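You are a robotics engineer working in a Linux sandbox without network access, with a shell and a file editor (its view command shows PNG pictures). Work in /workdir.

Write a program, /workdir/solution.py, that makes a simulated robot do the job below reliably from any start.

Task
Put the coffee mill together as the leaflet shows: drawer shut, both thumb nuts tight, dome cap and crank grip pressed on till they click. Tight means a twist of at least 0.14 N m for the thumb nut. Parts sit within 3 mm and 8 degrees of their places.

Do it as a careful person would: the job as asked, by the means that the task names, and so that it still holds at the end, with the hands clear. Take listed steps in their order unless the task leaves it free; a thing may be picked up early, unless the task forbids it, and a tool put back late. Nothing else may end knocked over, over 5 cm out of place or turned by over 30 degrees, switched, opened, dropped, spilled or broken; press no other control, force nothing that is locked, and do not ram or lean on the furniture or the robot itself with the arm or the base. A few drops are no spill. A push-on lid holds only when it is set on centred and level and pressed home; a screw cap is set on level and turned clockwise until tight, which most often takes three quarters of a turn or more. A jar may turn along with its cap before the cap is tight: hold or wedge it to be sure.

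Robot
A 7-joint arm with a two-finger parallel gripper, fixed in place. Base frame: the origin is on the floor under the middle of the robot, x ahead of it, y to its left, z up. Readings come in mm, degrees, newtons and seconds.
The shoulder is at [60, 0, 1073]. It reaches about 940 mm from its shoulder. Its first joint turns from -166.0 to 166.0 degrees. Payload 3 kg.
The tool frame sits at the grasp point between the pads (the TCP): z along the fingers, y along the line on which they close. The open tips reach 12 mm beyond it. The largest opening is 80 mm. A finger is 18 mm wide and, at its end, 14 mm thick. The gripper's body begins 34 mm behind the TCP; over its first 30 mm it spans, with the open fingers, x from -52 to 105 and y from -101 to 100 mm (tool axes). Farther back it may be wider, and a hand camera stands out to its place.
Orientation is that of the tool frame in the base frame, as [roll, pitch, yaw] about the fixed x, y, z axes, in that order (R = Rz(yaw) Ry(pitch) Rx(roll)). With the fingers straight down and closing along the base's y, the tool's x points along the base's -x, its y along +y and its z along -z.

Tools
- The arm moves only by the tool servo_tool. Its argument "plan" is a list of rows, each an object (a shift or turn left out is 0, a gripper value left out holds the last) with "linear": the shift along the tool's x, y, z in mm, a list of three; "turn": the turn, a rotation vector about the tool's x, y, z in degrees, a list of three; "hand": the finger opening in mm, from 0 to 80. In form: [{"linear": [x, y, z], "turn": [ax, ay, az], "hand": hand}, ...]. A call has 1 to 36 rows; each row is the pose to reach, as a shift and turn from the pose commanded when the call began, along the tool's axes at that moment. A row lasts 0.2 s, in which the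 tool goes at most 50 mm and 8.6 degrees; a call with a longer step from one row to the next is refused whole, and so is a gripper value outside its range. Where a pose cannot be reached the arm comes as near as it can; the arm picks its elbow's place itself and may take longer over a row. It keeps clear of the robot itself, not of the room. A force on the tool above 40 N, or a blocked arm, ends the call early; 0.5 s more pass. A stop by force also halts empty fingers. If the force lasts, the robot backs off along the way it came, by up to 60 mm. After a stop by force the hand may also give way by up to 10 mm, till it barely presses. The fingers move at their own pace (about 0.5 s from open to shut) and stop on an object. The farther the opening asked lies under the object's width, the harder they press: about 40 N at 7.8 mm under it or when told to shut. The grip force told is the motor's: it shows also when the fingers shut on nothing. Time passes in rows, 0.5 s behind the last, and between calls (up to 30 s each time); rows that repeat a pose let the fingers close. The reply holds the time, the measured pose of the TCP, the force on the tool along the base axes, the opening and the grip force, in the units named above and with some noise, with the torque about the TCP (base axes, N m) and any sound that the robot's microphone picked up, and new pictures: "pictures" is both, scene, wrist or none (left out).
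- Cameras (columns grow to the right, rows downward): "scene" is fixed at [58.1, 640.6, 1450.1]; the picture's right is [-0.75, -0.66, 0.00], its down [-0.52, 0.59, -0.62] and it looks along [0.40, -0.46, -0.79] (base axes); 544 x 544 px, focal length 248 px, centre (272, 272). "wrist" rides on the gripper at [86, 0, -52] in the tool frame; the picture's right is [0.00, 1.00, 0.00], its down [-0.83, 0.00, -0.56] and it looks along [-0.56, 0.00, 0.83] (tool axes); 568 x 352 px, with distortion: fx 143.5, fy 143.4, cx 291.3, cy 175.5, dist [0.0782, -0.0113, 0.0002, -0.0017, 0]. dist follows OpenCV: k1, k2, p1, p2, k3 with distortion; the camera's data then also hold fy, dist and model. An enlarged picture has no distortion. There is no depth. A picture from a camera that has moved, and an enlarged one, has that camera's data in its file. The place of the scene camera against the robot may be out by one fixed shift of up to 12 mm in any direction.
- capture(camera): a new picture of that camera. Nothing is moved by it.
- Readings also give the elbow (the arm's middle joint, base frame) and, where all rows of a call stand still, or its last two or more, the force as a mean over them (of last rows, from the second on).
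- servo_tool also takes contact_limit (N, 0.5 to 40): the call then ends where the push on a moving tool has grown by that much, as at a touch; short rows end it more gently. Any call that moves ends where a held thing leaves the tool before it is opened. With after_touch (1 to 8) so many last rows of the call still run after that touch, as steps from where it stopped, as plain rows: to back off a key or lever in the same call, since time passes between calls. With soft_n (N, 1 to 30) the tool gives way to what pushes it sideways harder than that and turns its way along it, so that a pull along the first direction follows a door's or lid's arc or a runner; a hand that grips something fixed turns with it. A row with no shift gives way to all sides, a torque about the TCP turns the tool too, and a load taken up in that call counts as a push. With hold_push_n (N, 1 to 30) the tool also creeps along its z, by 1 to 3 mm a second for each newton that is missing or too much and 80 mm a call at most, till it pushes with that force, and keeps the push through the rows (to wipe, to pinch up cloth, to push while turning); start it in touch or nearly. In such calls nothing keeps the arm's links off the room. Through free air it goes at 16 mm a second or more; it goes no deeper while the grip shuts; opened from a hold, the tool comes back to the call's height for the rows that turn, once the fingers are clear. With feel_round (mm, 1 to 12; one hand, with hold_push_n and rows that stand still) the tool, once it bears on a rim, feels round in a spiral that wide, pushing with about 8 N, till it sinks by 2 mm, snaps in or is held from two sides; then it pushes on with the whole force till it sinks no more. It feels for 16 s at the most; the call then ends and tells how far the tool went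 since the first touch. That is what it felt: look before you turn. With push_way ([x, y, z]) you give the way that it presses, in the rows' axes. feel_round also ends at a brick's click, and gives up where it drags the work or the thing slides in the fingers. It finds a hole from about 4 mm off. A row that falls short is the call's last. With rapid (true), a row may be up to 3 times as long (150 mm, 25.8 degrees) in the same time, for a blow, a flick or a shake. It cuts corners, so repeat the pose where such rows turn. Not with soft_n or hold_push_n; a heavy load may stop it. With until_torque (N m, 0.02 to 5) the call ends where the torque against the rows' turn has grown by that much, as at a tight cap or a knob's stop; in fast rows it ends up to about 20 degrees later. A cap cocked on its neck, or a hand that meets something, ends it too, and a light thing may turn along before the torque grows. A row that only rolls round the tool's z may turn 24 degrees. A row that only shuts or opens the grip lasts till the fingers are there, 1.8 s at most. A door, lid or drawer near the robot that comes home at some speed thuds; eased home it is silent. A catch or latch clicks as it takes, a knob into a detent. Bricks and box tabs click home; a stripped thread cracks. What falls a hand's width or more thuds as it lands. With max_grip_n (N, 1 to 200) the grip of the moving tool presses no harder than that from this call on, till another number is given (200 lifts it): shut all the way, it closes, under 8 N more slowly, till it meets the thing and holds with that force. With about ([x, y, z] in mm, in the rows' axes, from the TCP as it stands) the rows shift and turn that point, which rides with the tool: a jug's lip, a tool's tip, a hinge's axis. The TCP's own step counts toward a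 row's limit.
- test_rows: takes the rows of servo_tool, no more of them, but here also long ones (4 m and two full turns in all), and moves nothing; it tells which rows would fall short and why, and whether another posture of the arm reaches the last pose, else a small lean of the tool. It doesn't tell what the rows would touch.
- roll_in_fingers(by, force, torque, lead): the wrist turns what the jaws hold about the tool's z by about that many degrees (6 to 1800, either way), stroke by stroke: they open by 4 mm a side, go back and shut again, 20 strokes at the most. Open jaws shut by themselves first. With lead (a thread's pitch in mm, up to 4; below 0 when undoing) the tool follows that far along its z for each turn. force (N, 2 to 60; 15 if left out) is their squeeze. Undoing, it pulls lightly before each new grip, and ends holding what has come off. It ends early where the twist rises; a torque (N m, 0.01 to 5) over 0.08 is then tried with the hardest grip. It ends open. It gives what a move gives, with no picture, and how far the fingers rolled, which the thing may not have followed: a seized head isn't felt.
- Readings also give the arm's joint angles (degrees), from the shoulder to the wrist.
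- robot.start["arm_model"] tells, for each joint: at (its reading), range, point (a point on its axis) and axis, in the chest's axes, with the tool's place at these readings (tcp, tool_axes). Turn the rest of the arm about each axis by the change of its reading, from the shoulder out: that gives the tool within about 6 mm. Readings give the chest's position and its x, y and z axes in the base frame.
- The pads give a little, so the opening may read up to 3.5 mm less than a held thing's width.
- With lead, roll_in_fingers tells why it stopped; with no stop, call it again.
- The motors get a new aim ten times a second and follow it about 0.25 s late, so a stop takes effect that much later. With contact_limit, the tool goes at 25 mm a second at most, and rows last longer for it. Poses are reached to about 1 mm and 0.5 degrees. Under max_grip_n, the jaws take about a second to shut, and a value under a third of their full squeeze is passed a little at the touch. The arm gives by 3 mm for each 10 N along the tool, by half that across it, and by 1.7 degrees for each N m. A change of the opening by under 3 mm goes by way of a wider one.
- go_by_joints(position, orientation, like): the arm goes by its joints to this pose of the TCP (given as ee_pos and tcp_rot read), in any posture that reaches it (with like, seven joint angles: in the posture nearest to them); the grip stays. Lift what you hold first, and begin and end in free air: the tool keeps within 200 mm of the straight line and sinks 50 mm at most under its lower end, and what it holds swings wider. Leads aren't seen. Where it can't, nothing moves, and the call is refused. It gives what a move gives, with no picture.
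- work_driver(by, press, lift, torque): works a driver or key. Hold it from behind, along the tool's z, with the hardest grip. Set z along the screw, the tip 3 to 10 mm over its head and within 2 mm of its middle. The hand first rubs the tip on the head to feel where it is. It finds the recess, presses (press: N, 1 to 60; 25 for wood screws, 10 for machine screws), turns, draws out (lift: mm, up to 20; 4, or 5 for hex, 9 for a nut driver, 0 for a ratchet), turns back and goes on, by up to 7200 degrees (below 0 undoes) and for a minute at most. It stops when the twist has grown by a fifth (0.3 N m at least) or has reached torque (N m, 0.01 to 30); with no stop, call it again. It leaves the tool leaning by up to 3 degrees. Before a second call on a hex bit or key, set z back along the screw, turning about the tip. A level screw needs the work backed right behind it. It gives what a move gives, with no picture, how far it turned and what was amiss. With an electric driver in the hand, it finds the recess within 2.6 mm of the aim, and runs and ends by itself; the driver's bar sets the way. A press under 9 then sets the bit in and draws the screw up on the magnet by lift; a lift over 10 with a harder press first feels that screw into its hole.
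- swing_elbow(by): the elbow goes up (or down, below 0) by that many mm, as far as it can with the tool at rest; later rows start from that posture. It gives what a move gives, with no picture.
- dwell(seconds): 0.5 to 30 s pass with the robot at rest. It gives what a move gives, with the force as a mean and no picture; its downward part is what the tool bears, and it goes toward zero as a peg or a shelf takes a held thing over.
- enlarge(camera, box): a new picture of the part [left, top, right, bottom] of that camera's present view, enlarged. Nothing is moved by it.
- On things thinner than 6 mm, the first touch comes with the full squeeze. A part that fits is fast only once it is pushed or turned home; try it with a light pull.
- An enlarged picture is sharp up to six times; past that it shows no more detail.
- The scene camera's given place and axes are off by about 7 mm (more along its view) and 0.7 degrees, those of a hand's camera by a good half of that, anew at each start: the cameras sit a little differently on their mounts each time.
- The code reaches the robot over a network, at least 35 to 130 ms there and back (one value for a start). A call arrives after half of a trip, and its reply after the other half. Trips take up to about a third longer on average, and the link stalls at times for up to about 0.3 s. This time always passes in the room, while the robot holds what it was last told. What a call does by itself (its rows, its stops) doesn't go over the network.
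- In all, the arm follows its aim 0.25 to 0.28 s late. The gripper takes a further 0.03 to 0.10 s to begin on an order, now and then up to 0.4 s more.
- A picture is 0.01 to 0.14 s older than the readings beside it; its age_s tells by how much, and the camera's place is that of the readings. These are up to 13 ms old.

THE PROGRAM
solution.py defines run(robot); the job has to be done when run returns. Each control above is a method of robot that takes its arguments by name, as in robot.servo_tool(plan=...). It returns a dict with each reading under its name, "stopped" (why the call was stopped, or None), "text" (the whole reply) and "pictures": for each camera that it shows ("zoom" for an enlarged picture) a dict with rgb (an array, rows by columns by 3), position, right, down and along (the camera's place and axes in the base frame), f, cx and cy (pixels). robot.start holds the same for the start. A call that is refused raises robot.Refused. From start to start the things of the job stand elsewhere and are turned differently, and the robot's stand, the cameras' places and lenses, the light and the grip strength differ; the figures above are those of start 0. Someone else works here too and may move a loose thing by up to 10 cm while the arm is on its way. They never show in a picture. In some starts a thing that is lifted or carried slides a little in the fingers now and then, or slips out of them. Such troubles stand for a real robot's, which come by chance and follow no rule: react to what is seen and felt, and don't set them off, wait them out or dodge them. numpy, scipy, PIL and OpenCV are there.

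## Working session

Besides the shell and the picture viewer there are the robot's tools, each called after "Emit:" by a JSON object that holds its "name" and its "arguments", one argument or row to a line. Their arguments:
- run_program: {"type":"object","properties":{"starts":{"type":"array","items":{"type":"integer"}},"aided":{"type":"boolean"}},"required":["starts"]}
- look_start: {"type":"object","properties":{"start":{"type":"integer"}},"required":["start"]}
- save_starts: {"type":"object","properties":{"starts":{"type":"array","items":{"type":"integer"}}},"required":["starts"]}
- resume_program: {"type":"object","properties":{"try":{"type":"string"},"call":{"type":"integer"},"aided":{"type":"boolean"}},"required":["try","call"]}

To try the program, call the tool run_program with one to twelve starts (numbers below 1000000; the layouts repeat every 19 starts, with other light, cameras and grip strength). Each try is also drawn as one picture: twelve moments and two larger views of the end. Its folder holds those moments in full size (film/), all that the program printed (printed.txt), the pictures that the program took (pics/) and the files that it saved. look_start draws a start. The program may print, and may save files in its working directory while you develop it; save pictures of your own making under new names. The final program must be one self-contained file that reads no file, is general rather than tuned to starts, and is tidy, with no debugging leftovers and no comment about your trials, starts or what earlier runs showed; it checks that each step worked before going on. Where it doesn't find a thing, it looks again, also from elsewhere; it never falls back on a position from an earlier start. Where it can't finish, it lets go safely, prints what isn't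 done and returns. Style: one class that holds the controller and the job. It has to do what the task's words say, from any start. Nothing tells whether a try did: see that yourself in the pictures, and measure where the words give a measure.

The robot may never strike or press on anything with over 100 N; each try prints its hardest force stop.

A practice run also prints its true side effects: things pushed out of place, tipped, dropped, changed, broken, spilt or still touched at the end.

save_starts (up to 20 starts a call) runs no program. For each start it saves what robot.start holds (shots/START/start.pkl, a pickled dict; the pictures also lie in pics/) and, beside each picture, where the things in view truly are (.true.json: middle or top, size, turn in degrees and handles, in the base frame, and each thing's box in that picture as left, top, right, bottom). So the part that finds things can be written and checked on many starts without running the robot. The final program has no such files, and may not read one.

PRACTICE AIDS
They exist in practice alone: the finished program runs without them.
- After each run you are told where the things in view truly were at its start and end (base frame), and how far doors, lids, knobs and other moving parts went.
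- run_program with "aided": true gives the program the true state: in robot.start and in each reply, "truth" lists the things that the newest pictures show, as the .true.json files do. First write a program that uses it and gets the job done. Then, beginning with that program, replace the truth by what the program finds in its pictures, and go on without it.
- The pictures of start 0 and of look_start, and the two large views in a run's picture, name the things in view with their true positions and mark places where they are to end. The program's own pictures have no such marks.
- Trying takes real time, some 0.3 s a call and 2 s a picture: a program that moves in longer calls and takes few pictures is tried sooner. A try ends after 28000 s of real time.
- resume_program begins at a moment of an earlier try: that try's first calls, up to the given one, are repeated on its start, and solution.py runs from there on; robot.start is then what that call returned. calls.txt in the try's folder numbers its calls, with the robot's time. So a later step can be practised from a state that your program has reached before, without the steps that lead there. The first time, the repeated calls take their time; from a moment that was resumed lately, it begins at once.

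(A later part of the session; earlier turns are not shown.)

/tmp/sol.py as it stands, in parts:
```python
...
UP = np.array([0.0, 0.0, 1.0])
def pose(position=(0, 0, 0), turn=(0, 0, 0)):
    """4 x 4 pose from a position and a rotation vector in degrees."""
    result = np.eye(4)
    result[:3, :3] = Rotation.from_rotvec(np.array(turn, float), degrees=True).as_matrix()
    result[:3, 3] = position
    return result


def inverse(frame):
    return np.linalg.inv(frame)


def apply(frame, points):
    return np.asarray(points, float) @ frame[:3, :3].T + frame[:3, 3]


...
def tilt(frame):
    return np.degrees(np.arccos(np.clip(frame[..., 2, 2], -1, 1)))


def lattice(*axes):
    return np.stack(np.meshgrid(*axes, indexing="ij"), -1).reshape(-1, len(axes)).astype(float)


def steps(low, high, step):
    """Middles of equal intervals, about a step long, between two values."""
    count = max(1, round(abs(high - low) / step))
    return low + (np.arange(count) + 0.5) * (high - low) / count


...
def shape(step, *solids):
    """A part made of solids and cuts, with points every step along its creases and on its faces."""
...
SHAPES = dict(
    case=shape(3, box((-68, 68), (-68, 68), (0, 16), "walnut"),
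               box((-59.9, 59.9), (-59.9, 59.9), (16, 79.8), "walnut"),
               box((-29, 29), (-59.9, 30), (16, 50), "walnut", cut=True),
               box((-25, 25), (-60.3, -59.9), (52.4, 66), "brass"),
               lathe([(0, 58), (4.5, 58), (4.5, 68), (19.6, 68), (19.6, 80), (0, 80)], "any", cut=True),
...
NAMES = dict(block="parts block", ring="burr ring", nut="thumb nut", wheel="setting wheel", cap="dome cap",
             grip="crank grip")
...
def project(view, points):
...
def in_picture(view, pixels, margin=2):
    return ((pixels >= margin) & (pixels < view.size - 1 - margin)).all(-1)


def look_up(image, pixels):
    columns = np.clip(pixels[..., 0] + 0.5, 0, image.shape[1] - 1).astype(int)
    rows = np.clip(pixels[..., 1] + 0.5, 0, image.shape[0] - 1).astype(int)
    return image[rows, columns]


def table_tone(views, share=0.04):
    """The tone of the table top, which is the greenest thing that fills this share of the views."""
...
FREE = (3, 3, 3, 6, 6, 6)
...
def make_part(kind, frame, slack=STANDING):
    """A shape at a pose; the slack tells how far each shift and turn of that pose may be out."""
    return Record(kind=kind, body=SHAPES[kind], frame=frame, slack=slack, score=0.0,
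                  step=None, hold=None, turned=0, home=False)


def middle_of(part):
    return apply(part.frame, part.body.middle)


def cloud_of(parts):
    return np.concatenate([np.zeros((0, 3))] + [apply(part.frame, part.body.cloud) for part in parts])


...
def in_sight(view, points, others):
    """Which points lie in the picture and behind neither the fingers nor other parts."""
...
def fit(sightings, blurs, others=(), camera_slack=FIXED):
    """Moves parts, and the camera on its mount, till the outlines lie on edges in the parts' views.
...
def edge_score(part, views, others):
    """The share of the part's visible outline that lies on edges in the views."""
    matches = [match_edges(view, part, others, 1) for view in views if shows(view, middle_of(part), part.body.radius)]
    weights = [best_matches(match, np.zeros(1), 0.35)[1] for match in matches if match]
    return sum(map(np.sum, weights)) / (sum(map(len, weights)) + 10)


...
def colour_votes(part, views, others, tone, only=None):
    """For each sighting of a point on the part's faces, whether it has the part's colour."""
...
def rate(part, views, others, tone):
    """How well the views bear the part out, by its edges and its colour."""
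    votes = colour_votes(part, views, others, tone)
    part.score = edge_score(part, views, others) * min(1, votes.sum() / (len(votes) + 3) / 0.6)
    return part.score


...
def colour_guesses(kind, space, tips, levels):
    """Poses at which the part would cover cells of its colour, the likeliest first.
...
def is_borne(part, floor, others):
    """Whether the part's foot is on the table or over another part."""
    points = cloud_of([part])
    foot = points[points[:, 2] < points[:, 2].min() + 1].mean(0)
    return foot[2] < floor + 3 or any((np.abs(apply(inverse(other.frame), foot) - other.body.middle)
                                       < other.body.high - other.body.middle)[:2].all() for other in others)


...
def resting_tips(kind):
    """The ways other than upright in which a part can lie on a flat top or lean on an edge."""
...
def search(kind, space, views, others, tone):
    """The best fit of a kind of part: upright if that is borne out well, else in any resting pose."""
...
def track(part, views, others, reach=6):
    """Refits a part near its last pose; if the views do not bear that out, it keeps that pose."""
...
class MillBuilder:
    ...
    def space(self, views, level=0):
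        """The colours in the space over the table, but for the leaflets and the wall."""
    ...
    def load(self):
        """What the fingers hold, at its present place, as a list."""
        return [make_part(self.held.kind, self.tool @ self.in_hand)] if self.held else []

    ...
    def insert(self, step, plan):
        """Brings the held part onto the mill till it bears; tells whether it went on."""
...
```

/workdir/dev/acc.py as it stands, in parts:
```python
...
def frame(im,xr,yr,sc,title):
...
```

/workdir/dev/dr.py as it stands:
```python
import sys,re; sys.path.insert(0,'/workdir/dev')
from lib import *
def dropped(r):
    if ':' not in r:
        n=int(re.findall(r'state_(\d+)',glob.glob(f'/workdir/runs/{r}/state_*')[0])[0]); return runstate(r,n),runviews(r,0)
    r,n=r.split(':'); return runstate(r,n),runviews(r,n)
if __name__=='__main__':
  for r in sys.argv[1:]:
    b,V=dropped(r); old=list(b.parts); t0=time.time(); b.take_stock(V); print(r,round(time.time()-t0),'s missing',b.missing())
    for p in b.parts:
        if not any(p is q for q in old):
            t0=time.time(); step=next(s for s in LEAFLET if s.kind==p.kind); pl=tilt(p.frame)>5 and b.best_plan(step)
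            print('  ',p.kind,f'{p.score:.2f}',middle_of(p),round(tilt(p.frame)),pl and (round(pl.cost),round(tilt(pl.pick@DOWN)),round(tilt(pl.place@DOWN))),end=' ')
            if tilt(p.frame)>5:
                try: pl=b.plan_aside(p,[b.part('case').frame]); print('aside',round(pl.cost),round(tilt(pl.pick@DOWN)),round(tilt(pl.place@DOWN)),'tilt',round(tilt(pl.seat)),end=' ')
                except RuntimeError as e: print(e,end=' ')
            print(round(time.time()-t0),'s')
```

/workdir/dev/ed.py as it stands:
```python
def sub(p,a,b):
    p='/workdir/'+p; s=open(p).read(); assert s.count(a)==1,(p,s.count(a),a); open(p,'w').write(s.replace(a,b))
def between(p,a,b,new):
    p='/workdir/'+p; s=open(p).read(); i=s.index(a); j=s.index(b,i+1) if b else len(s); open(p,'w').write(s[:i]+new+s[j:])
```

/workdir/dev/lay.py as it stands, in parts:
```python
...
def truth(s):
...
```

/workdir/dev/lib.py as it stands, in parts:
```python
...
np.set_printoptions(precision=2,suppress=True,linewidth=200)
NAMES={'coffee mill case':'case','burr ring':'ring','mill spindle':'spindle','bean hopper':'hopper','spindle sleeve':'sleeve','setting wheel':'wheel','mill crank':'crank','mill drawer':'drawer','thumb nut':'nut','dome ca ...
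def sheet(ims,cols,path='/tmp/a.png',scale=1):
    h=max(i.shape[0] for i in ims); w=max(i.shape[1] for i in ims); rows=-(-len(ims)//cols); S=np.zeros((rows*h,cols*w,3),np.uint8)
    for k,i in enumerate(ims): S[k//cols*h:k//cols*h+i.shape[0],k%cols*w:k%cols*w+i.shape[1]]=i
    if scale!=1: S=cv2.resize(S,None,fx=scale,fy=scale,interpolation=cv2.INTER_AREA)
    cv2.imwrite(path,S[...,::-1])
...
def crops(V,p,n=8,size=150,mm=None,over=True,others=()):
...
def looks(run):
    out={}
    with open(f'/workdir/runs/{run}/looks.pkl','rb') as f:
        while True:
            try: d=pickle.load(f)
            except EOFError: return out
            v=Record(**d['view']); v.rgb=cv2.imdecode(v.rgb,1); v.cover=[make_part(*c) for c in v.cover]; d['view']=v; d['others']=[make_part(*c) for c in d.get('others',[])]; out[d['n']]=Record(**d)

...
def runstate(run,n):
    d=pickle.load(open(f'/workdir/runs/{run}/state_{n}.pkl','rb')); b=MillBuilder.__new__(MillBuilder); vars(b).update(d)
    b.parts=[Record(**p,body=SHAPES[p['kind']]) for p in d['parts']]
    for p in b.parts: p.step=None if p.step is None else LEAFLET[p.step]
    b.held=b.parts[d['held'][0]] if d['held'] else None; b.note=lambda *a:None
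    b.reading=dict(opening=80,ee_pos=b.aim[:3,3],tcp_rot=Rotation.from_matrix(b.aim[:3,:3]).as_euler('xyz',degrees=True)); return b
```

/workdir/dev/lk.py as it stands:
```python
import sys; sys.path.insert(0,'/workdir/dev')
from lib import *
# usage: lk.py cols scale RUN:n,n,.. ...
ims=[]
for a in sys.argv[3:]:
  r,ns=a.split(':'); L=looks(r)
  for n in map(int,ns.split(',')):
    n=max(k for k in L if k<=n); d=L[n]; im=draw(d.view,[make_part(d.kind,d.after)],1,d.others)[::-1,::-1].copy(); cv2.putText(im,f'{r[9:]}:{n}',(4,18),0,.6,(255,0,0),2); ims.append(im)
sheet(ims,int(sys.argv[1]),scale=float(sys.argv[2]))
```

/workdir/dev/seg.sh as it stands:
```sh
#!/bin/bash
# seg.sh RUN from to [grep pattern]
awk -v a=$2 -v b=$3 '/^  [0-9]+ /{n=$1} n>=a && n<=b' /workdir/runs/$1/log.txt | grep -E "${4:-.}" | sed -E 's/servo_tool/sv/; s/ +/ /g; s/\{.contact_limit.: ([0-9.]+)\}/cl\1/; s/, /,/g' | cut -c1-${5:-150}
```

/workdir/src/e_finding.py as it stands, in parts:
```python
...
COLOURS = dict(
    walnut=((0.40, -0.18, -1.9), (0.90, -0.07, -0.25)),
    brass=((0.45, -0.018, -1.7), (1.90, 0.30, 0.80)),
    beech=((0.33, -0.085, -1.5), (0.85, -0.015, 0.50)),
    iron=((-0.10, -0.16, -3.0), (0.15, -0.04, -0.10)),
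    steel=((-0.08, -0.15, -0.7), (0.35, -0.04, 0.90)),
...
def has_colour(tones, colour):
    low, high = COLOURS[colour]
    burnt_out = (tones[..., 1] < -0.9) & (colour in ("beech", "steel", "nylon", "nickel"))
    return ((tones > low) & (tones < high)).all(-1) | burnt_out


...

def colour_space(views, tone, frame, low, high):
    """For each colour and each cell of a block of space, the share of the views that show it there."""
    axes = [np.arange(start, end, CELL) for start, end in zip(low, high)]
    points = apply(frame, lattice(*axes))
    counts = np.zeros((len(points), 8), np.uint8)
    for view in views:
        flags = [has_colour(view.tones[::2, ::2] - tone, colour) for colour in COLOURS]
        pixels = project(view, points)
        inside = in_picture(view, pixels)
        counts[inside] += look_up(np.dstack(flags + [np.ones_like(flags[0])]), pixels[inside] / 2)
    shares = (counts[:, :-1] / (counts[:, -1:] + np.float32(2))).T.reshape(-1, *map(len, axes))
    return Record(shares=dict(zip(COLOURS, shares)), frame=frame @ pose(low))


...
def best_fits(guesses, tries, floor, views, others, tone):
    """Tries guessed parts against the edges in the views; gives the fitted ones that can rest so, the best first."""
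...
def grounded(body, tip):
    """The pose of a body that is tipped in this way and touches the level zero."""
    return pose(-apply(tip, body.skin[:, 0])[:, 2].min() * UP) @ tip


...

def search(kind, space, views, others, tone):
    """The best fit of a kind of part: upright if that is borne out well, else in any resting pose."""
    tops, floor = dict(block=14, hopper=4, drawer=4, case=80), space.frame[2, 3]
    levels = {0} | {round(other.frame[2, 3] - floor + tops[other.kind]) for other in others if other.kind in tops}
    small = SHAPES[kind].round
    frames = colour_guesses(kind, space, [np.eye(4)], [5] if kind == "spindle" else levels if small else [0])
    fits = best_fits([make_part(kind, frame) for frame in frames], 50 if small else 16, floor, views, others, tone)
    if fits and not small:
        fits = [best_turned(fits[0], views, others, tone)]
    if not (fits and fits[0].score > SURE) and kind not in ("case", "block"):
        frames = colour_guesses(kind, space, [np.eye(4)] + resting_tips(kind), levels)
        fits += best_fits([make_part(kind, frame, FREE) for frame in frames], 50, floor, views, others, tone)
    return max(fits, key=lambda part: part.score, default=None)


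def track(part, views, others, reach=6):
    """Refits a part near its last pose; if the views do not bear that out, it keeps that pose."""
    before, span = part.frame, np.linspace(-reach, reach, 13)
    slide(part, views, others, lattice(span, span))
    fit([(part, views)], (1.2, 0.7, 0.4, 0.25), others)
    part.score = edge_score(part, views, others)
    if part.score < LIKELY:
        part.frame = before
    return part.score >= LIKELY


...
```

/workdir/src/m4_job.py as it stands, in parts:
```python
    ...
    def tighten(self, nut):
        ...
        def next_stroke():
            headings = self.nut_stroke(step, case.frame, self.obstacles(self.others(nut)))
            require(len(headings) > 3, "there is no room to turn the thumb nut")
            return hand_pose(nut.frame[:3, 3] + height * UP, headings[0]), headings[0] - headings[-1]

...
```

```bash
cd /workdir && export OMP_NUM_THREADS=1 OPENBLAS_NUM_THREADS=1; dev/seg.sh 034_start5 1135 1150 '.' 130; dev/seg.sh 034_start5 1220 1520 'stroke' | awk 'NR%3==0' | tr '\n' ';'; echo; dev/seg.sh 034_start5 1400 1415 '.' 130; python3 dev/lk.py 3 0.8 034_start5:722,737,797,898,1140,1410
```

```text
 1135 sv 3 1511.50 [558.3,354.5,843.9] F [-2.8,-3.1,-0.3] M -0.04 o 17.90 q 35 29 0 114 0 37 50 
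 1136 sv 4 1513.50 [559.7,357.8,846.4] F [1.3,4.3,0.6] M 0.03 o 17.60 q 45 30 -10 113 8 37 100 
stroke 2.46 55.39 0 0.03 1.50
 1137 sv 3 1515.30 [559.8,358.1,846.5] F [0.4,0.3,0.5] M 0.02 o 29.50 q 45 30 -10 113 8 37 100 
 1138 sv 4 1516.80 [558.5,352.7,844.8] F [-1.4,-4.7,0.5] M -0.07 o 29.80 q 34 29 1 114 0 38 48 
 track 1139 hopper 1 True 0.63 [-1.91 -2.31 0.12] [-0. -0. 2.1]
 track 1140 nut 1 True 0.31 [0.36 1.13 0.03] [-0. -0. 0.]
 1141 sv 3 cl4 1518.60 [555.2,353.4,845.5] F [0.8,-0.8,0.1] M -0.01 o 29.20 q 35 29 1 115 -1 36 49 
 1142 sv 3 1520.20 [554.6,351.7,844.6] F [-2.7,-3.3,0.5] M -0.05 o 17.30 q 35 29 1 115 -1 37 48 
 1143 sv 4 1521.90 [556.6,356.2,847.6] F [0.2,-0.2,0.4] M -0.02 o 17.20 q 46 29 -10 114 8 38 103 row 4: the held thing left the to
stroke 2.31 60.99 0 -0.02 0.10
 1144 sv 3 1523.40 [556.4,356.2,847.5] F [-0.8,-0.8,0.3] M -0.01 o 29.00 q 46 29 -10 114 8 38 103 
 1145 sv 4 1524.80 [553.6,354.6,847.5] F [-6.3,-3.0,3.0] M -0.13 o 29.90 q 34 28 1 114 -1 37 48 
 track 1146 hopper 1 True 0.66 [-3.03 -0.94 0.09] [-0. -0. 1.26]
 track 1147 nut 1 True 0.29 [0.41 0.42 0.01] [-0. 0. 0.01]
 1148 sv 4 cl4 1526.90 [554.8,352.8,847.5] F [0.9,0.7,-0.2] M -0.02 o 29.10 q 34 28 1 115 -1 37 47 row 4: TOUCH; the commanded pos
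TROUBLE 1148 nut RuntimeError("something is in the hand's way") creep < tighten
 1149 sv 3 1528.40 [554.8,352.9,847.4] F [-0.3,-0.8,-0.2] M 0.03 o 37.50 q 34 28 1 115 -1 37 47 
 1150 sv 9 cl15 1530.80 [554.3,352.8,876.4] F [-0.6,-0.4,1.2] M -0.01 o 37.50 q 34 25 1 115 -1 40 47 
stroke 1.80 65.41 0 0.09 3.50;stroke 1.24 70.51 0 0.05 5.80;stroke 0.63 80.72 0 0.03 10.50;stroke -0.05 85.00 0 0.07 44.00;stroke -0.78 90.34 0 0.04 44.20;stroke -1.53 89.97 0 0.01 44.40;stroke -2.28 90.26 0 0.05 43.90;stroke -3.03 90.21 0 0.07 44.20;stroke -3.78 90.06 0 0.06 44.00;
 1400 sv 35 {'until_torque': 0.17} 1876.90 [470.9,270.8,843.8] F [0.7,3.3,0.9] M 0.01 o 19.10 q 37 15 -3 139 2 26 93 
stroke -1.53 89.97 0 0.01 44.40
 1401 sv 3 1878.80 [471.0,270.8,843.7] F [0.4,0.4,-0.7] M -0.02 o 29.40 q 37 15 -3 139 2 26 93 
 1402 sv 5 1880.50 [472.1,268.9,843.2] F [1.6,-2.7,0.0] M 0.01 o 29.50 q 21 15 11 139 -6 27 8 
 track 1403 hopper 1 True 0.59 [-4.39 -3.5 0.05] [ 0. -0. 2.09]
 track 1404 nut 1 True 0.36 [ 0.24 -0.17 0.01] [-0. -0. -0.04]
 1405 sv 4 cl4 1882.60 [466.0,261.8,843.3] F [-0.5,0.2,-0.4] M -0.04 o 29.50 q 21 14 11 141 -6 26 6 
 1406 sv 3 1884.10 [466.0,261.7,843.2] F [1.3,-0.9,-1.2] M 0.00 o 18.90 q 21 14 11 141 -6 26 6 
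 1407 dwell 0 {'seconds': 0.5} 1885.20 [466.0,261.7,843.2] F [1.2,-0.5,0.2] M 0.01 o 18.90 q 21 14 11 141 -6 26 6 
 1408 dwell 0 {'seconds': 0.5} 1886.30 [466.0,261.7,843.2] F [-0.8,-0.3,0.0] M -0.04 o 18.90 q 21 14 11 141 -6 26 6 
 1409 dwell 0 {'seconds': 0.5} 1887.50 [466.0,261.7,843.2] F [0.6,-1.0,0.1] M -0.02 o 18.90 q 21 14 11 141 -6 26 6 
 1410 dwell 0 {'seconds': 0.5} 1888.70 [466.0,261.7,843.2] F [0.9,-0.5,0.3] M -0.05 o 18.90 q 21 14 11 141 -6 26 6 
 1411 dwell 0 {'seconds': 0.5} 1889.80 [466.0,261.8,843.2] F [1.1,-0.2,0.1] M 0.02 o 18.90 q 21 14 11 141 -6 26 6 
 1412 dwell 0 {'seconds': 0.5} 1890.90 [466.0,261.8,843.2] F [0.8,-0.4,-1.0] M -0.03 o 18.90 q 21 14 11 141 -6 26 6 
 1413 sv 35 {'until_torque': 0.18833333333333335} 1898.60 [466.8,264.3,844.1] F [2.0,3.0,1.2] M 0.02 o 18.90 q 35 14 -2 141 2 25 9
stroke -1.78 90.06 0 0.02 44.30
 1414 sv 3 1900.50 [467.0,264.3,844.1] F [-0.1,0.2,-0.6] M 0.03 o 30.00 q 35 14 -2 141 2 25 90 
 1415 sv 5 1902.20 [466.8,260.6,842.1] F [1.2,-4.9,0.9] M -0.02 o 30.70 q 20 14 12 140 -6 26 5 
 track 1416 hopper 1 True 0.66 [-2.77 -3.91 0.13] [-0. -0. 3.33]
 track 1417 nut 1 True 0.35 [-0.19 0.22 0.01] [ 0. -0. 0.06]
```

View /tmp/a.png

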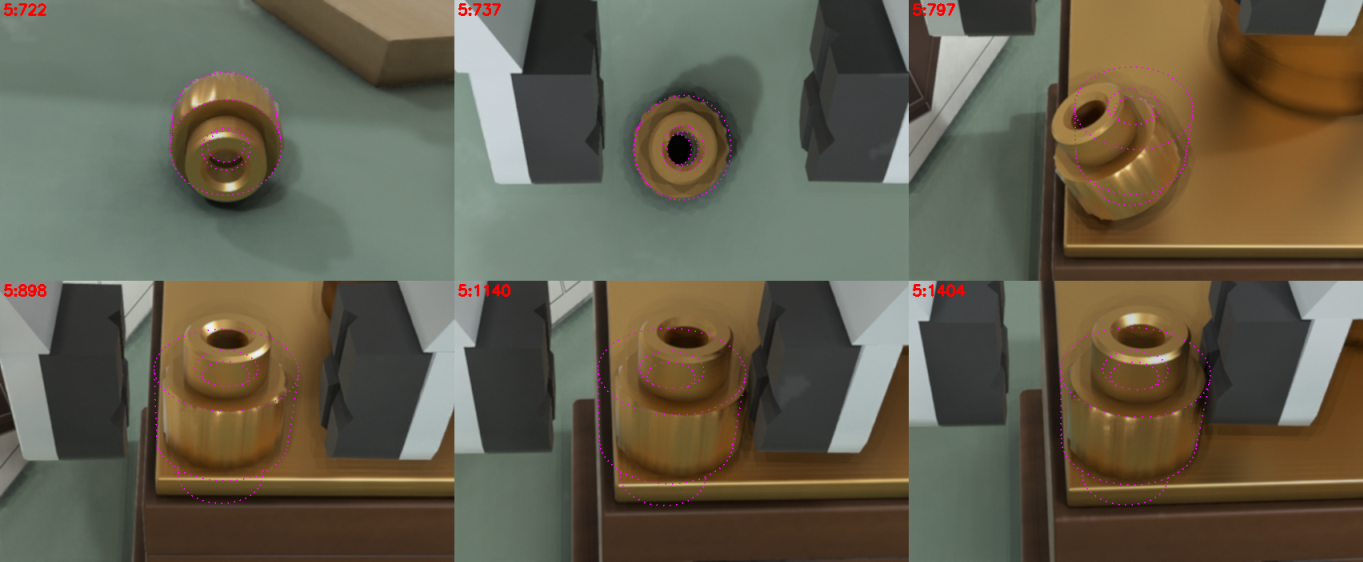

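```bash
cd /workdir && export OMP_NUM_THREADS=1 OPENBLAS_NUM_THREADS=1; cat > dev/fallen.py <<'E'
import sys; sys.path.insert(0,'/workdir/dev')
from dr import *
SETS=['034_start1:179','034_start2:171','034_start4:172','034_start4:589','034_start5:176','034_start5:662','034_start9:173','034_start9:333','034_start12:171','034_start12:403','034_start12:674','034_start14:173','029_start26:469','031_start42','033_start43']
def truth_of(r):
    if ':' not in r: return pickle.load(open(f'/workdir/runs/{r}/truth.pkl','rb'))
    run,n=r.split(':'); n=int(n); L=looks(run); out=[]
    if run.startswith('029'): return [dict(name='mill spindle',centre=[63,700,797],tilt=48)]
    for k in sorted(L):
        if k>n:
            have={t['name'] for t in out}; out+=[t for t in L[k].truth if t['name'] in NAMES and (t['name'] not in have or t['name']=='thumb nut' and k<n+150)]
    return out
if __name__=='__main__':
  out={}
  for r in SETS[int(sys.argv[1])::2]:
    b,V=dropped(r); b.tone=table_tone(V); done=[]
    for t in truth_of(r):
        if t['name'] not in NAMES or t['tilt']<40 or any(norm(np.subtract(t['centre'],c))<30 for c in done): continue
        k=NAMES[t['name']]; done.append(t['centre'])
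        if not SHAPES[k].round or k=='ring': continue
        oth=[p for p in b.parts if p.kind!=k and norm(middle_of(p)-t['centre'])>15]; best=[]
        for yaw in range(0,360,6 if k=='spindle' else 20):
            p=make_part(k,pose(t['centre'],(0,0,yaw))@pose(turn=(0,t['tilt'],0))@pose(-SHAPES[k].middle),FREE); fit([(p,V)],(2,1,.6,.4),oth); best.append((edge_score(p,V,oth),yaw,p))
        e,yaw,p=max(best,key=lambda x:x[0]); cv=colour_votes(p,V,oth,b.tone)
        u=make_part(k,pose((*t['centre'][:2],b.table.frame[2,3]))); track(u,V,oth)
        print(r,k,t['centre'],t['tilt'],f'edge {e:.2f} col {cv.mean():.2f} rate {rate(p,V,oth,b.tone):.2f} upright {rate(u,V,oth,b.tone):.2f}',(middle_of(p)-t['centre']).round(1),round(tilt(p.frame)),flush=True); out[r,k,len(done)]=p.frame
  pickle.dump(out,open(f'/workdir/dev/fallen{sys.argv[1]}.pkl','wb'))
E
python3 dev/fallen.py 0 > /tmp/o1 2>&1 & python3 dev/fallen.py 1 > /tmp/o2 2>&1; wait; cat /tmp/o1 /tmp/o2 | sort -k2,2
```

```text
033_start43 cap [243.0, 617.0, 748.0] 180 edge 0.45 col 0.94 rate 0.45 upright 0.27 [0.2 0.3 0. ] 178
034_start1:179 cap [501.0, 107.0, 750.0] 90 edge 0.32 col 0.80 rate 0.32 upright 0.28 [0.5 0.4 0.8] 91
034_start5:176 cap [230.0, 566.0, 749.0] 143 edge 0.33 col 0.54 rate 0.29 upright 0.23 [-0.1  0.4  0.5] 143
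034_start5:662 cap [230.0, 566.0, 749.0] 143 edge 0.35 col 0.51 rate 0.29 upright 0.17 [-0.2  0.2  0.7] 142
031_start42 grip [356.0, 557.0, 752.0] 80 edge 0.68 col 0.87 rate 0.68 upright 0.09 [-0.2  0.1  0.8] 80
034_start1:179 grip [256.0, 501.0, 752.0] 79 edge 0.64 col 0.82 rate 0.64 upright 0.06 [0.1 0.4 1.2] 79
034_start9:173 grip [222.0, 633.0, 760.0] 164 edge 0.62 col 0.76 rate 0.62 upright 0.13 [-1.2  0.1  0.4] 164
034_start9:333 grip [222.0, 633.0, 760.0] 164 edge 0.62 col 0.74 rate 0.62 upright 0.12 [-1.   0.   0.1] 164
033_start43 nut [369.0, 269.0, 749.0] 180 edge 0.58 col 0.81 rate 0.58 upright 0.22 [0.5 0.  0.2] 179
033_start43 nut [473.0, 355.0, 751.0] 90 edge 0.43 col 0.87 rate 0.43 upright 0.16 [ 0.5  0.5 -0.4] 89
034_start12:171 nut [463.0, 167.0, 751.0] 90 edge 0.52 col 0.75 rate 0.52 upright 0.14 [-0.3  1.6  0. ] 90
034_start12:403 nut [463.0, 167.0, 751.0] 90 edge 0.48 col 0.74 rate 0.48 upright 0.13 [-0.3  1.5  0. ] 89
034_start12:674 nut [463.0, 167.0, 751.0] 90 edge 0.50 col 0.74 rate 0.50 upright 0.14 [-0.3  1.5 -0.1] 89
034_start14:173 nut [680.0, 92.0, 751.0] 90 edge 0.44 col 0.83 rate 0.44 upright 0.15 [ 0.2 -0.4  0.7] 88
034_start4:172 nut [630.0, 190.0, 750.0] 90 edge 0.50 col 0.87 rate 0.50 upright 0.16 [-0.5 -1.1 -0.1] 90
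034_start4:589 nut [630.0, 190.0, 750.0] 90 edge 0.50 col 0.87 rate 0.50 upright 0.17 [-0.6 -1.1 -0.1] 90
034_start5:176 nut [433.0, 354.0, 751.0] 90 edge 0.43 col 0.76 rate 0.43 upright 0.15 [-0.2 -0.3 -0.2] 90
034_start5:662 nut [367.0, 324.0, 749.0] 180 edge 0.00 col 0.00 rate 0.00 upright 0.00 [ 0.1 -0.5 -0.4] 180
034_start5:662 nut [433.0, 354.0, 751.0] 90 edge 0.43 col 0.77 rate 0.43 upright 0.15 [-0.3 -0.1 -0.2] 89
034_start5:662 nut [591.0, 373.0, 885.0] 180 edge 0.05 col 0.33 rate 0.03 upright 0.00 [ 2.2 -2.1 -0.8] 175
034_start5:662 nut [592.0, 376.0, 846.0] 172 edge 0.09 col 0.47 rate 0.07 upright 0.00 [-0.   2.2 -0.8] 170
034_start2:171 sleeve [234.0, 467.0, 749.0] 90 edge 0.52 col 0.93 rate 0.52 upright 0.15 [ 1.1 -0.6  1.3] 91
029_start26:469 spindle [63, 700, 797] 48 edge 0.42 col 0.97 rate 0.42 upright 0.04 [0.  0.1 1.3] 48
031_start42 spindle [597.0, 440.0, 801.0] 43 edge 0.57 col 0.99 rate 0.57 upright 0.05 [ 0.1 -0.6  0.9] 43
034_start12:171 spindle [155.0, 485.0, 749.0] 94 edge 0.34 col 0.83 rate 0.34 upright 0.01 [ 0.9  1.1 -2.4] 95
034_start12:403 spindle [86.0, 452.0, 748.0] 95 edge 0.35 col 0.88 rate 0.35 upright 0.15 [0.9 0.7 1.1] 94
034_start12:674 spindle [86.0, 452.0, 748.0] 95 edge 0.37 col 0.88 rate 0.37 upright 0.09 [1.1 0.8 1.6] 95
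034_start14:173 spindle [274.0, 408.0, 748.0] 95 edge 0.32 col 0.83 rate 0.32 upright 0.04 [ 0.2 -0.4  0.5] 94
034_start4:172 spindle [242.0, 466.0, 749.0] 94 edge 0.37 col 0.80 rate 0.37 upright 0.02 [0.4 1.1 1.3] 91
034_start4:589 spindle [251.0, 461.0, 749.0] 94 edge 0.35 col 0.80 rate 0.35 upright 0.06 [0.2 1.  1.5] 91
034_start9:173 spindle [150.0, 535.0, 747.0] 96 edge 0.39 col 0.92 rate 0.39 upright 0.01 [-0.1 -0.1  2.4] 97
034_start9:333 spindle [150.0, 535.0, 747.0] 96 edge 0.39 col 0.90 rate 0.39 upright 0.02 [-0.  -0.1  2.3] 96
```

```bash
cd /workdir && export OMP_NUM_THREADS=1 OPENBLAS_NUM_THREADS=1; cat > dev/fs.py <<'E'
import sys; sys.path.insert(0,'/workdir/dev')
from dr import *
TR={**pickle.load(open('/workdir/dev/fallen0.pkl','rb')),**pickle.load(open('/workdir/dev/fallen1.pkl','rb'))}
TR={k:v for k,v in TR.items() if not(k[0]=='034_start5:662' and k[1]=='nut' and tilt(v)>120)}
def cases(half):
    for r in sorted({k[0] for k in TR})[half::2]:
        b,V=dropped(r); b.tone=table_tone(V); T=[make_part(k[1],f) for k,f in TR.items() if k[0]==r]
        for t in T:
            oth=[p for p in b.parts if p.kind not in [q.kind for q in T] or p.kind=='nut' and ':' in r and tilt(p.frame)<5]+[q for q in T if q is not t]
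            yield r,b,V,t,oth
def err(f,t): e=[[0,0,0],[0,0,t.body.high[2]]]; return min([norm(apply(f,e)-apply(t.frame,x),axis=1).max() for x in ([e,e[::-1]] if t.kind=='sleeve' else [e])])
if __name__=='__main__':
  sp={}
  for r,b,V,t,oth in cases(int(sys.argv[1])):
    if r not in sp: sp={r:b.space(V)}
    if sys.argv[2]=='rank':
        G=colour_guesses(t.kind,sp[r],[np.eye(4)]+resting_tips(t.kind),{0,4,14,80}); G=[g for g in G if is_borne(make_part(t.kind,g),sp[r].frame[2,3],oth)]
        m=np.minimum.accumulate([err(g,t) for g in G]); print(t.kind,r,len(G),[(int(i),round(m[i])) for i in np.flatnonzero(np.diff(np.r_[1e9,m])<0) if m[i]<40],flush=True)
    else:
        t0=time.time(); p=search(t.kind,sp[r],V,oth,b.tone); print(t.kind,r,f'{p.score:.2f}',round(err(p.frame,t)),round(time.time()-t0),'s','' if err(p.frame,t)<5 else ('WRONG',middle_of(p).round(),round(tilt(p.frame))),flush=True)
E
python3 dev/fs.py 0 rank > /tmp/o1 2>&1 & python3 dev/fs.py 1 rank > /tmp/o2 2>&1; wait; cat /tmp/o1 /tmp/o2 | sort
cat > /tmp/t.py <<'E'
import sys; sys.path.insert(0,'/workdir/dev')
from fs import *
ims=[]
for r,k in [('034_start9:173','spindle'),('034_start12:403','spindle'),('034_start5:176','cap')]:
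    b,V=dropped(r); f=[f for q,f in TR.items() if q[:2]==(r,k)][0]; ims+=crops(V,make_part(k,f),6,240,mm=70 if k=='spindle' else None,over=False)
sheet(ims,6)
E
python3 /tmp/t.py
```

```text
cap 033_start43 1054 [(0, 10), (39, 2), (81, 2)]
cap 034_start1:179 1317 [(102, 14), (190, 4), (203, 2)]
cap 034_start5:176 1403 [(151, 8), (180, 7), (189, 6)]
cap 034_start5:662 1086 [(121, 14), (123, 13), (124, 10), (128, 10), (131, 9), (133, 7)]
grip 031_start42 1100 [(0, 9)]
grip 034_start1:179 1476 [(0, 39), (1, 38), (2, 32), (3, 4)]
grip 034_start9:173 1153 [(0, 7), (1, 3)]
grip 034_start9:333 1199 [(0, 6), (1, 3)]
nut 033_start43 1174 [(0, 18), (2, 16), (4, 4)]
nut 033_start43 1188 [(49, 14), (50, 2)]
nut 034_start12:171 1132 [(6, 17), (14, 4)]
nut 034_start12:403 1090 [(0, 21), (1, 4)]
nut 034_start12:674 1092 [(0, 21), (1, 17), (2, 4)]
nut 034_start14:173 1087 [(0, 4), (2, 3)]
nut 034_start4:172 1105 [(0, 5)]
nut 034_start4:589 1125 [(0, 4)]
nut 034_start5:176 1170 [(37, 13), (51, 11), (56, 9), (68, 9), (70, 5)]
nut 034_start5:662 1044 [(0, 10), (7, 9), (14, 5)]
sleeve 034_start2:171 970 [(0, 9), (1, 9), (2, 2)]
spindle 029_start26:469 1868 [(31, 8)]
spindle 031_start42 1681 [(62, 12), (71, 7)]
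spindle 034_start12:171 1589 [(1, 4)]
spindle 034_start12:403 1886 []
spindle 034_start12:674 1862 [(681, 10)]
spindle 034_start14:173 1528 [(0, 8)]
spindle 034_start4:172 1666 [(0, 7)]
spindle 034_start4:589 1748 [(0, 10)]
spindle 034_start9:173 1779 [(882, 18)]
spindle 034_start9:333 1877 [(445, 9)]
```

View /tmp/a.png

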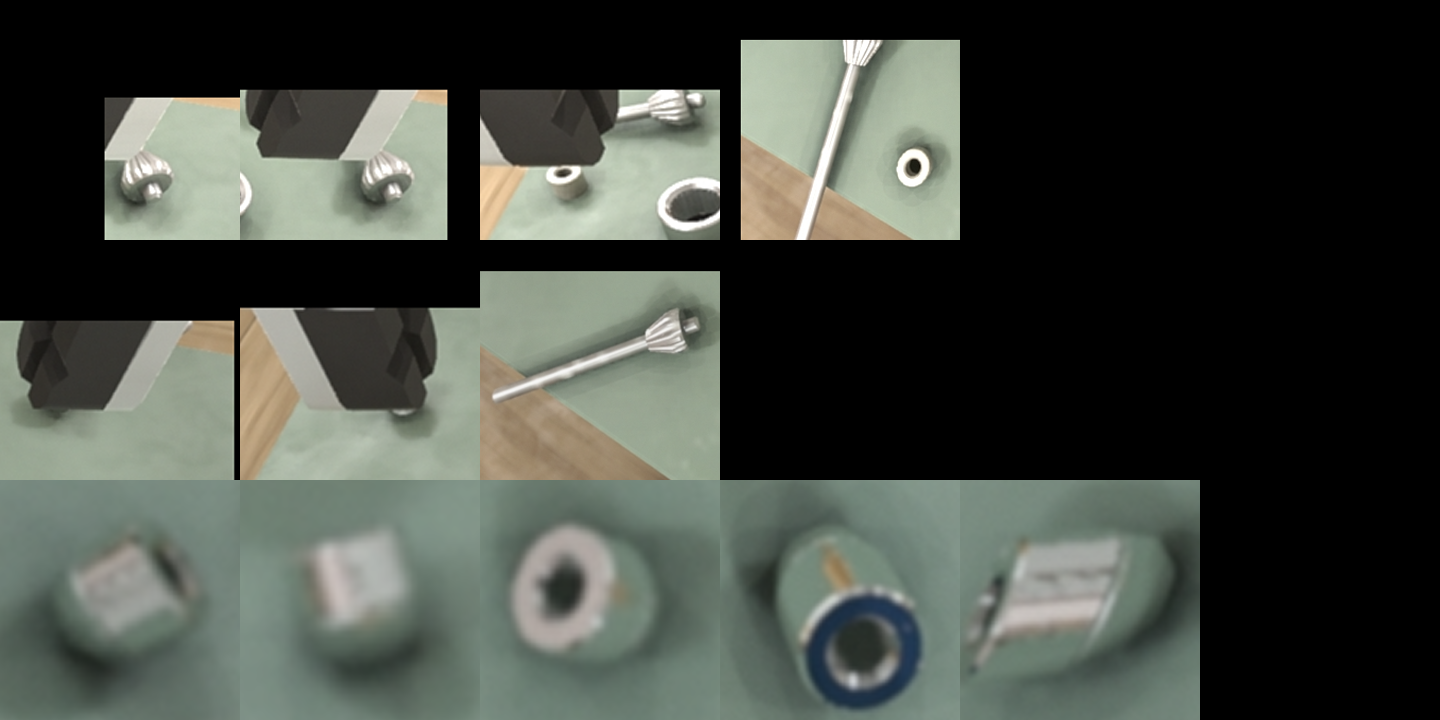

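```bash
cd /workdir && export OMP_NUM_THREADS=1 OPENBLAS_NUM_THREADS=1; cp -r src /tmp/src_034; python3 - <<'E'
import sys; sys.path.insert(0,'dev')
from ed import *
sub('src/e_finding.py','''        flags = [has_colour(view.tones[::2, ::2] - tone, colour) for colour in COLOURS]
        pixels = project(view, points)
        inside = in_picture(view, pixels)
        counts[inside] += look_up(np.dstack(flags + [np.ones_like(flags[0])]), pixels[inside] / 2)
''','''        clear = np.ones(view.tones[::2, ::2].shape[:2], np.uint8)
        for part in view.cover:
            ahead = cloud_of([part])[apply(inverse(view.frame), cloud_of([part]))[:, 2] > 70]
            cv2.fillConvexPoly(clear, cv2.convexHull(np.int32(project(view, ahead) / 2)), 0)
        flags = [clear * has_colour(view.tones[::2, ::2] - tone, colour) for colour in COLOURS]
        pixels = project(view, points)
        inside = in_picture(view, pixels)
        counts[inside] += look_up(np.dstack(flags + [clear]), pixels[inside] / 2)
''')
E
cat > /tmp/t.py <<'E'
import sys; sys.path.insert(0,'/workdir/dev')
from fs import *
b,V=dropped('034_start9:173'); ims=[]
for view in V[:12]:
    clear = np.ones(view.tones[::2, ::2].shape[:2], np.uint8)
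    for part in view.cover:
        ahead = cloud_of([part])[apply(inverse(view.frame), cloud_of([part]))[:, 2] > 70]
        cv2.fillConvexPoly(clear, cv2.convexHull(np.int32(project(view, ahead) / 2)), 0)
    im=view.rgb[::2,::2].copy(); im[clear==0,0]=255; ims.append(im)
sheet(ims,6,scale=.7)
print(b.table.low,b.table.high,apply(inverse(b.table.frame),[150,535,747]))
b=runstate('034_start9',333); p=b.part('spindle'); print(middle_of(p),apply(inverse(b.table.frame),middle_of(p)))
E
python3 /tmp/t.py
```

```text
[-600.    449.72] [458.21 946.11] [-272.24  484.37    6.45]
[179.91 555.24 800.9 ] [-265.39  519.83   60.35]
```

View /tmp/a.png

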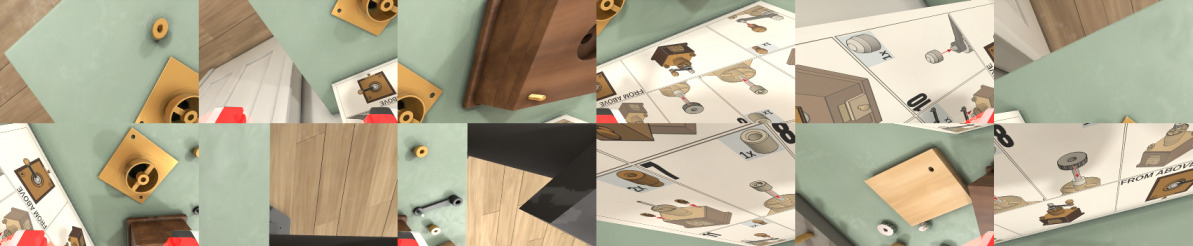

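```bash
cd /workdir && export OMP_NUM_THREADS=1 OPENBLAS_NUM_THREADS=1; cp /tmp/src_034/e_finding.py src/; python3 - <<'E'
import sys; sys.path.insert(0,'dev')
from ed import *
sub('src/e_finding.py','''        inside = in_picture(view, pixels)
        counts[inside] +=''','''        inside = in_picture(view, pixels)
        inside[inside] = past_the_hand(view, pixels[inside])
        counts[inside] +=''')
sub('src/e_finding.py','def colour_space(','''def past_the_hand(view, pixels):
    """Which pixels show neither the fingers nor what these hold."""
    axes = [np.arange(4.5, size - 5, 8) for size in view.size[::-1]]
    rays = np.pad((lattice(*axes)[:, ::-1] - view.centre) / view.focal, ((0, 0), (0, 1)), constant_values=1)
    return look_up(in_sight(view, apply(view.frame, 300 * rays), []).reshape(*map(len, axes)), (pixels - 4.5) / 8)


def colour_space(''')
between('src/e_finding.py','''        fits += best_fits([make_part(kind, frame, FREE)''','def track(','''        fits += best_fits([make_part(kind, frame, FREE) for frame in frames], 50, floor, views, others, tone)
        for part in sorted(fits, key=lambda part: -part.score)[:small]:
            fits += best_fits(rolled_over(part), 500, floor, views, others, tone)
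    return max(fits, key=lambda part: part.score, default=None)


''')
sub('src/e_finding.py','def search(','''def rolled_over(part):
    """A round part in each of its lying poses, with its widest section over the same spot."""
    radii, heights = part.body.solids[0].corners.T
    waist, level = heights[radii > 0.97 * radii.max()].mean() * UP, cloud_of([part])[:, 2].min()
    for tip in resting_tips(part.kind):
        for yaw in steps(0, 360, 360 if tilt(tip) > 175 else min(30, 400 / part.body.radius)) if tilt(tip) > 78 else ():
            frame = pose(turn=yaw * UP) @ grounded(part.body, tip)
            yield make_part(part.kind, pose((*apply(part.frame - frame, waist)[:2], level)) @ frame, FREE)


def search(''')
E
python3 dev/fs.py 0 s > /tmp/o1 2>&1 & python3 dev/fs.py 1 s > /tmp/o2 2>&1; wait; cat /tmp/o1 /tmp/o2 | sort
```

```text
cap 033_start43 0.46 0 24 s 
cap 034_start1:179 0.30 0 19 s 
cap 034_start5:176 0.29 14 20 s ('WRONG', array([227., 567., 742.]), 166)
cap 034_start5:662 0.28 8 18 s ('WRONG', array([228., 566., 745.]), 163)
grip 031_start42 0.68 0 25 s 
grip 034_start1:179 0.63 0 17 s 
grip 034_start9:173 0.62 0 20 s 
grip 034_start9:333 0.62 0 21 s 
nut 033_start43 0.43 0 14 s 
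nut 033_start43 0.58 0 13 s 
nut 034_start12:171 0.52 0 22 s 
nut 034_start12:403 0.48 0 20 s 
nut 034_start12:674 0.49 0 19 s 
nut 034_start14:173 0.44 0 18 s 
nut 034_start4:172 0.50 0 14 s 
nut 034_start4:589 0.50 0 13 s 
nut 034_start5:176 0.43 0 14 s 
nut 034_start5:662 0.22 511 12 s ('WRONG', array([116., 738., 753.]), 91)
sleeve 034_start2:171 0.52 0 15 s 
spindle 029_start26:469 0.42 0 45 s 
spindle 031_start42 0.57 0 42 s 
spindle 034_start12:171 0.35 5 39 s ('WRONG', array([156., 487., 749.]), 93)
spindle 034_start12:403 0.31 571 57 s ('WRONG', array([551., 474., 747.]), 90)
spindle 034_start12:674 0.31 571 57 s ('WRONG', array([551., 474., 747.]), 90)
spindle 034_start14:173 0.32 0 51 s 
spindle 034_start4:172 0.37 0 39 s 
spindle 034_start4:589 0.35 0 37 s 
spindle 034_start9:173 0.39 0 29 s 
spindle 034_start9:333 0.39 2 28 s 
```

```bash
cd /workdir && grep -h "above\|over 40\|too much\|blocked" runs/034_start{2,4}/log.txt | cut -c1-250; echo; dev/seg.sh 034_start2 830 1012 'hold|short|track.* sleeve|TOUCH|HEARD' 125 | tail -22; echo; dev/seg.sh 034_start4 250 268 '.' 125 | tail -9;  dev/seg.sh 034_start4 340 420 'hold|short|track.* spindle|TOUCH|HEARD' 125 | head -16
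```

```text
 935 sv 19 cl4 1231.60 [219.0,478.6,753.1] F [-0.7,-0.8,0.4] M -0.01 o 16.60 q 53 31 15 135 -7 14 -72 row 16: TOUCH; the comm
 track 938 sleeve 1 True 0.82 [1.25 1.39 0.01] [-0. -0. 0.61]
 track 942 sleeve 1 True 0.81 [-0.24 0. 0.01] [-0. -0. 0.03]
 track 945 sleeve 1 True 0.76 [-0.01 0.24 0.05] [-0. -0. -0.08]
 hold 949 sleeve 0.64 [-0.1 -0.19 -0.04] [-0. 0. -0.07] true-est [ 0.15 -0.67 -0.3 ] tilt 90 90.00
 952 sv 19 cl4 1260.10 [217.1,478.7,754.1] F [-0.3,0.3,0.9] M 0.03 o 16.80 q 52 31 16 135 -9 14 -70 row 16: TOUCH; the comman
 track 955 sleeve 1 True 0.78 [-1.62 -2.44 0.02] [-0. -0. -0.38]
 track 960 sleeve 1 True 0.79 [-0.08 -0.22 0.01] [-0. -0. -0.03]
 track 963 sleeve 1 True 0.78 [0.17 0.38 0.02] [-0. -0. -0.03]
 hold 967 sleeve 0.71 [ 0.11 -0.18 0.04] [-0. -0. -0.08] true-est [-0.23 -0.39 -0.43] tilt 90 90.00
 972 sv 19 cl4 1291.30 [218.7,478.5,754.3] F [0.0,-0.5,0.7] M -0.01 o 16.60 q 51 31 17 134 -11 14 -70 row 17: TOUCH; the comm
 track 975 sleeve 1 True 0.80 [ 0.45 -0.43 -0.01] [ 0. 0. -0.33]
 track 980 sleeve 1 True 0.80 [ 0.2 -0.15 -0.01] [ 0. 0. -0.08]
 track 983 sleeve 1 True 0.79 [-0.38 0.2 -0.01] [-0. -0. -0.13]
 hold 987 sleeve 0.70 [-0.08 -0.22 -0.03] [-0. 0. -0.11] true-est [-1.38 0.66 -0.55] tilt 90 90.00
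 990 sv 19 cl4 1320.20 [217.2,479.1,754.4] F [-0.5,-0.1,0.3] M -0.01 o 16.70 q 50 32 18 134 -13 15 -68 row 16: TOUCH; the com
 track 993 sleeve 1 True 0.81 [-0.81 -0.03 -0.01] [0. 0. 0.22]
 track 998 sleeve 1 True 0.79 [ 0.06 -0.27 -0.02] [ 0. 0. -0.19]
 track 1001 sleeve 1 True 0.79 [-0.14 0.24 -0.03] [-0. -0. -0.02]
 hold 1005 sleeve 0.74 [ 0. -0.23 0. ] [-0. 0. -0.09] true-est [-1.05 -0.06 -0.12] tilt 90 89.60
 1008 sv 19 cl4 1348.80 [217.3,479.5,755.1] F [0.0,0.0,0.3] M -0.03 o 16.60 q 67 30 5 134 13 15 -87 row 17: TOUCH; the comman
 track 1011 sleeve 1 True 0.81 [-0.26 0.03 -0. ] [-0. -0. 0.08]

 261 sv 2 390.30 [251.0,465.2,790.4] F [0.3,0.4,-0.2] M 0.00 o 21.90 q 53 25 13 136 -6 21 -93 
 262 sv 15 cl4 394.00 [249.1,464.8,752.8] F [-0.4,-1.1,0.7] M -0.03 o 21.90 q 54 30 11 134 -8 17 -92 row 15: TOUCH; the comma
 track 263 spindle 1 True 0.29 [-2.09 -0.06 -0.9 ] [ 0.16 0.48 -0.29]
 264 sv 2 395.30 [249.2,464.8,752.8] F [-3.5,0.1,4.6] M -0.03 o 21.90 q 54 31 11 134 -8 17 -92 
 265 sv 3 396.20 [249.3,464.9,752.8] F [0.0,-1.2,1.0] M 0.02 o 13.40 q 54 31 11 134 -8 17 -92 row 1: the force on the tool pa
 266 sv 3 397.70 [249.3,464.9,752.8] F [0.0,0.3,0.5] M -0.01 o 22.20 q 54 30 11 134 -8 17 -92 
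TROUBLE 266 spindle RuntimeError('the fingers missed the spindle') grip < pick_up < set_aside < put_on < put_on
 267 sv 3 399.10 [249.3,464.9,752.8] F [-0.2,0.4,-0.4] M -0.03 o 30.40 q 54 30 11 134 -8 17 -92 
 268 sv 9 cl15 401.60 [250.2,465.1,782.7] F [-0.6,0.8,0.1] M -0.01 o 30.40 q 53 26 13 135 -7 20 -92 
 342 sv 15 cl4 481.50 [251.4,464.6,752.7] F [-0.5,0.0,0.9] M -0.02 o 21.70 q 62 30 5 134 4 16 -99 row 15: TOUCH; the commande
 track 343 spindle 1 True 0.33 [-2.34 0.7 -0.45] [-0.37 -1.08 -0.08]
 hold 347 spindle 0.62 [ 0.79 -0.02 -5.15] [-0.02 2.63 -0.2 ] true-est [ 0.74 0.32 -0.53] tilt 94 95.13
 350 sv 19 cl4 492.90 [259.8,458.9,753.6] F [-0.4,1.4,1.3] M 0.02 o 6.70 q 58 30 7 134 4 17 -104 row 14: TOUCH; the commanded
 track 353 spindle 1 True 0.35 [ 0.48 0.85 -0.02] [ 0. 0. -1.01]
 track 358 spindle 1 True 0.39 [-0.18 -0.93 -0.02] [ 0. 0. -0.72]
 track 361 spindle 1 True 0.29 [-2.27 0.83 0.03] [-0. -0. -0.2]
 hold 365 spindle 0.62 [ 0.17 0.32 -3.05] [0.01 1.38 0.16] true-est [-0.32 0.68 -1.06] tilt 94 95.08
 368 sv 19 cl4 523.20 [260.4,457.9,753.5] F [-0.7,0.5,1.0] M -0.02 o 7.10 q 56 30 8 134 -3 17 -99 row 14: TOUCH; the commande
 track 371 spindle 1 True 0.37 [-0.49 -0.76 -0.01] [-0. -0. -1.44]
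 track 376 spindle 1 True 0.33 [ 0.22 0.18 -0.01] [ 0. 0. -0.04]
 track 379 spindle 1 True 0.29 [-2.46 1.11 0.03] [-0. -0. -0.09]
 hold 383 spindle 0.59 [-0.23 0.09 -3.78] [-0. 2.84 -0.04] true-est [-0.61 0.01 -0.67] tilt 94 96.74
 386 sv 19 cl4 554.90 [259.9,457.6,753.9] F [-0.3,-0.9,0.7] M 0.02 o 6.90 q 52 30 12 134 -5 17 -98 row 14: TOUCH; the command
 track 389 spindle 1 True 0.33 [-0.66 0.16 0.01] [ 0. 0. -0.99]
 track 394 spindle 1 True 0.33 [-0.25 -1.28 -0.01] [ 0. 0. -0.52]
```

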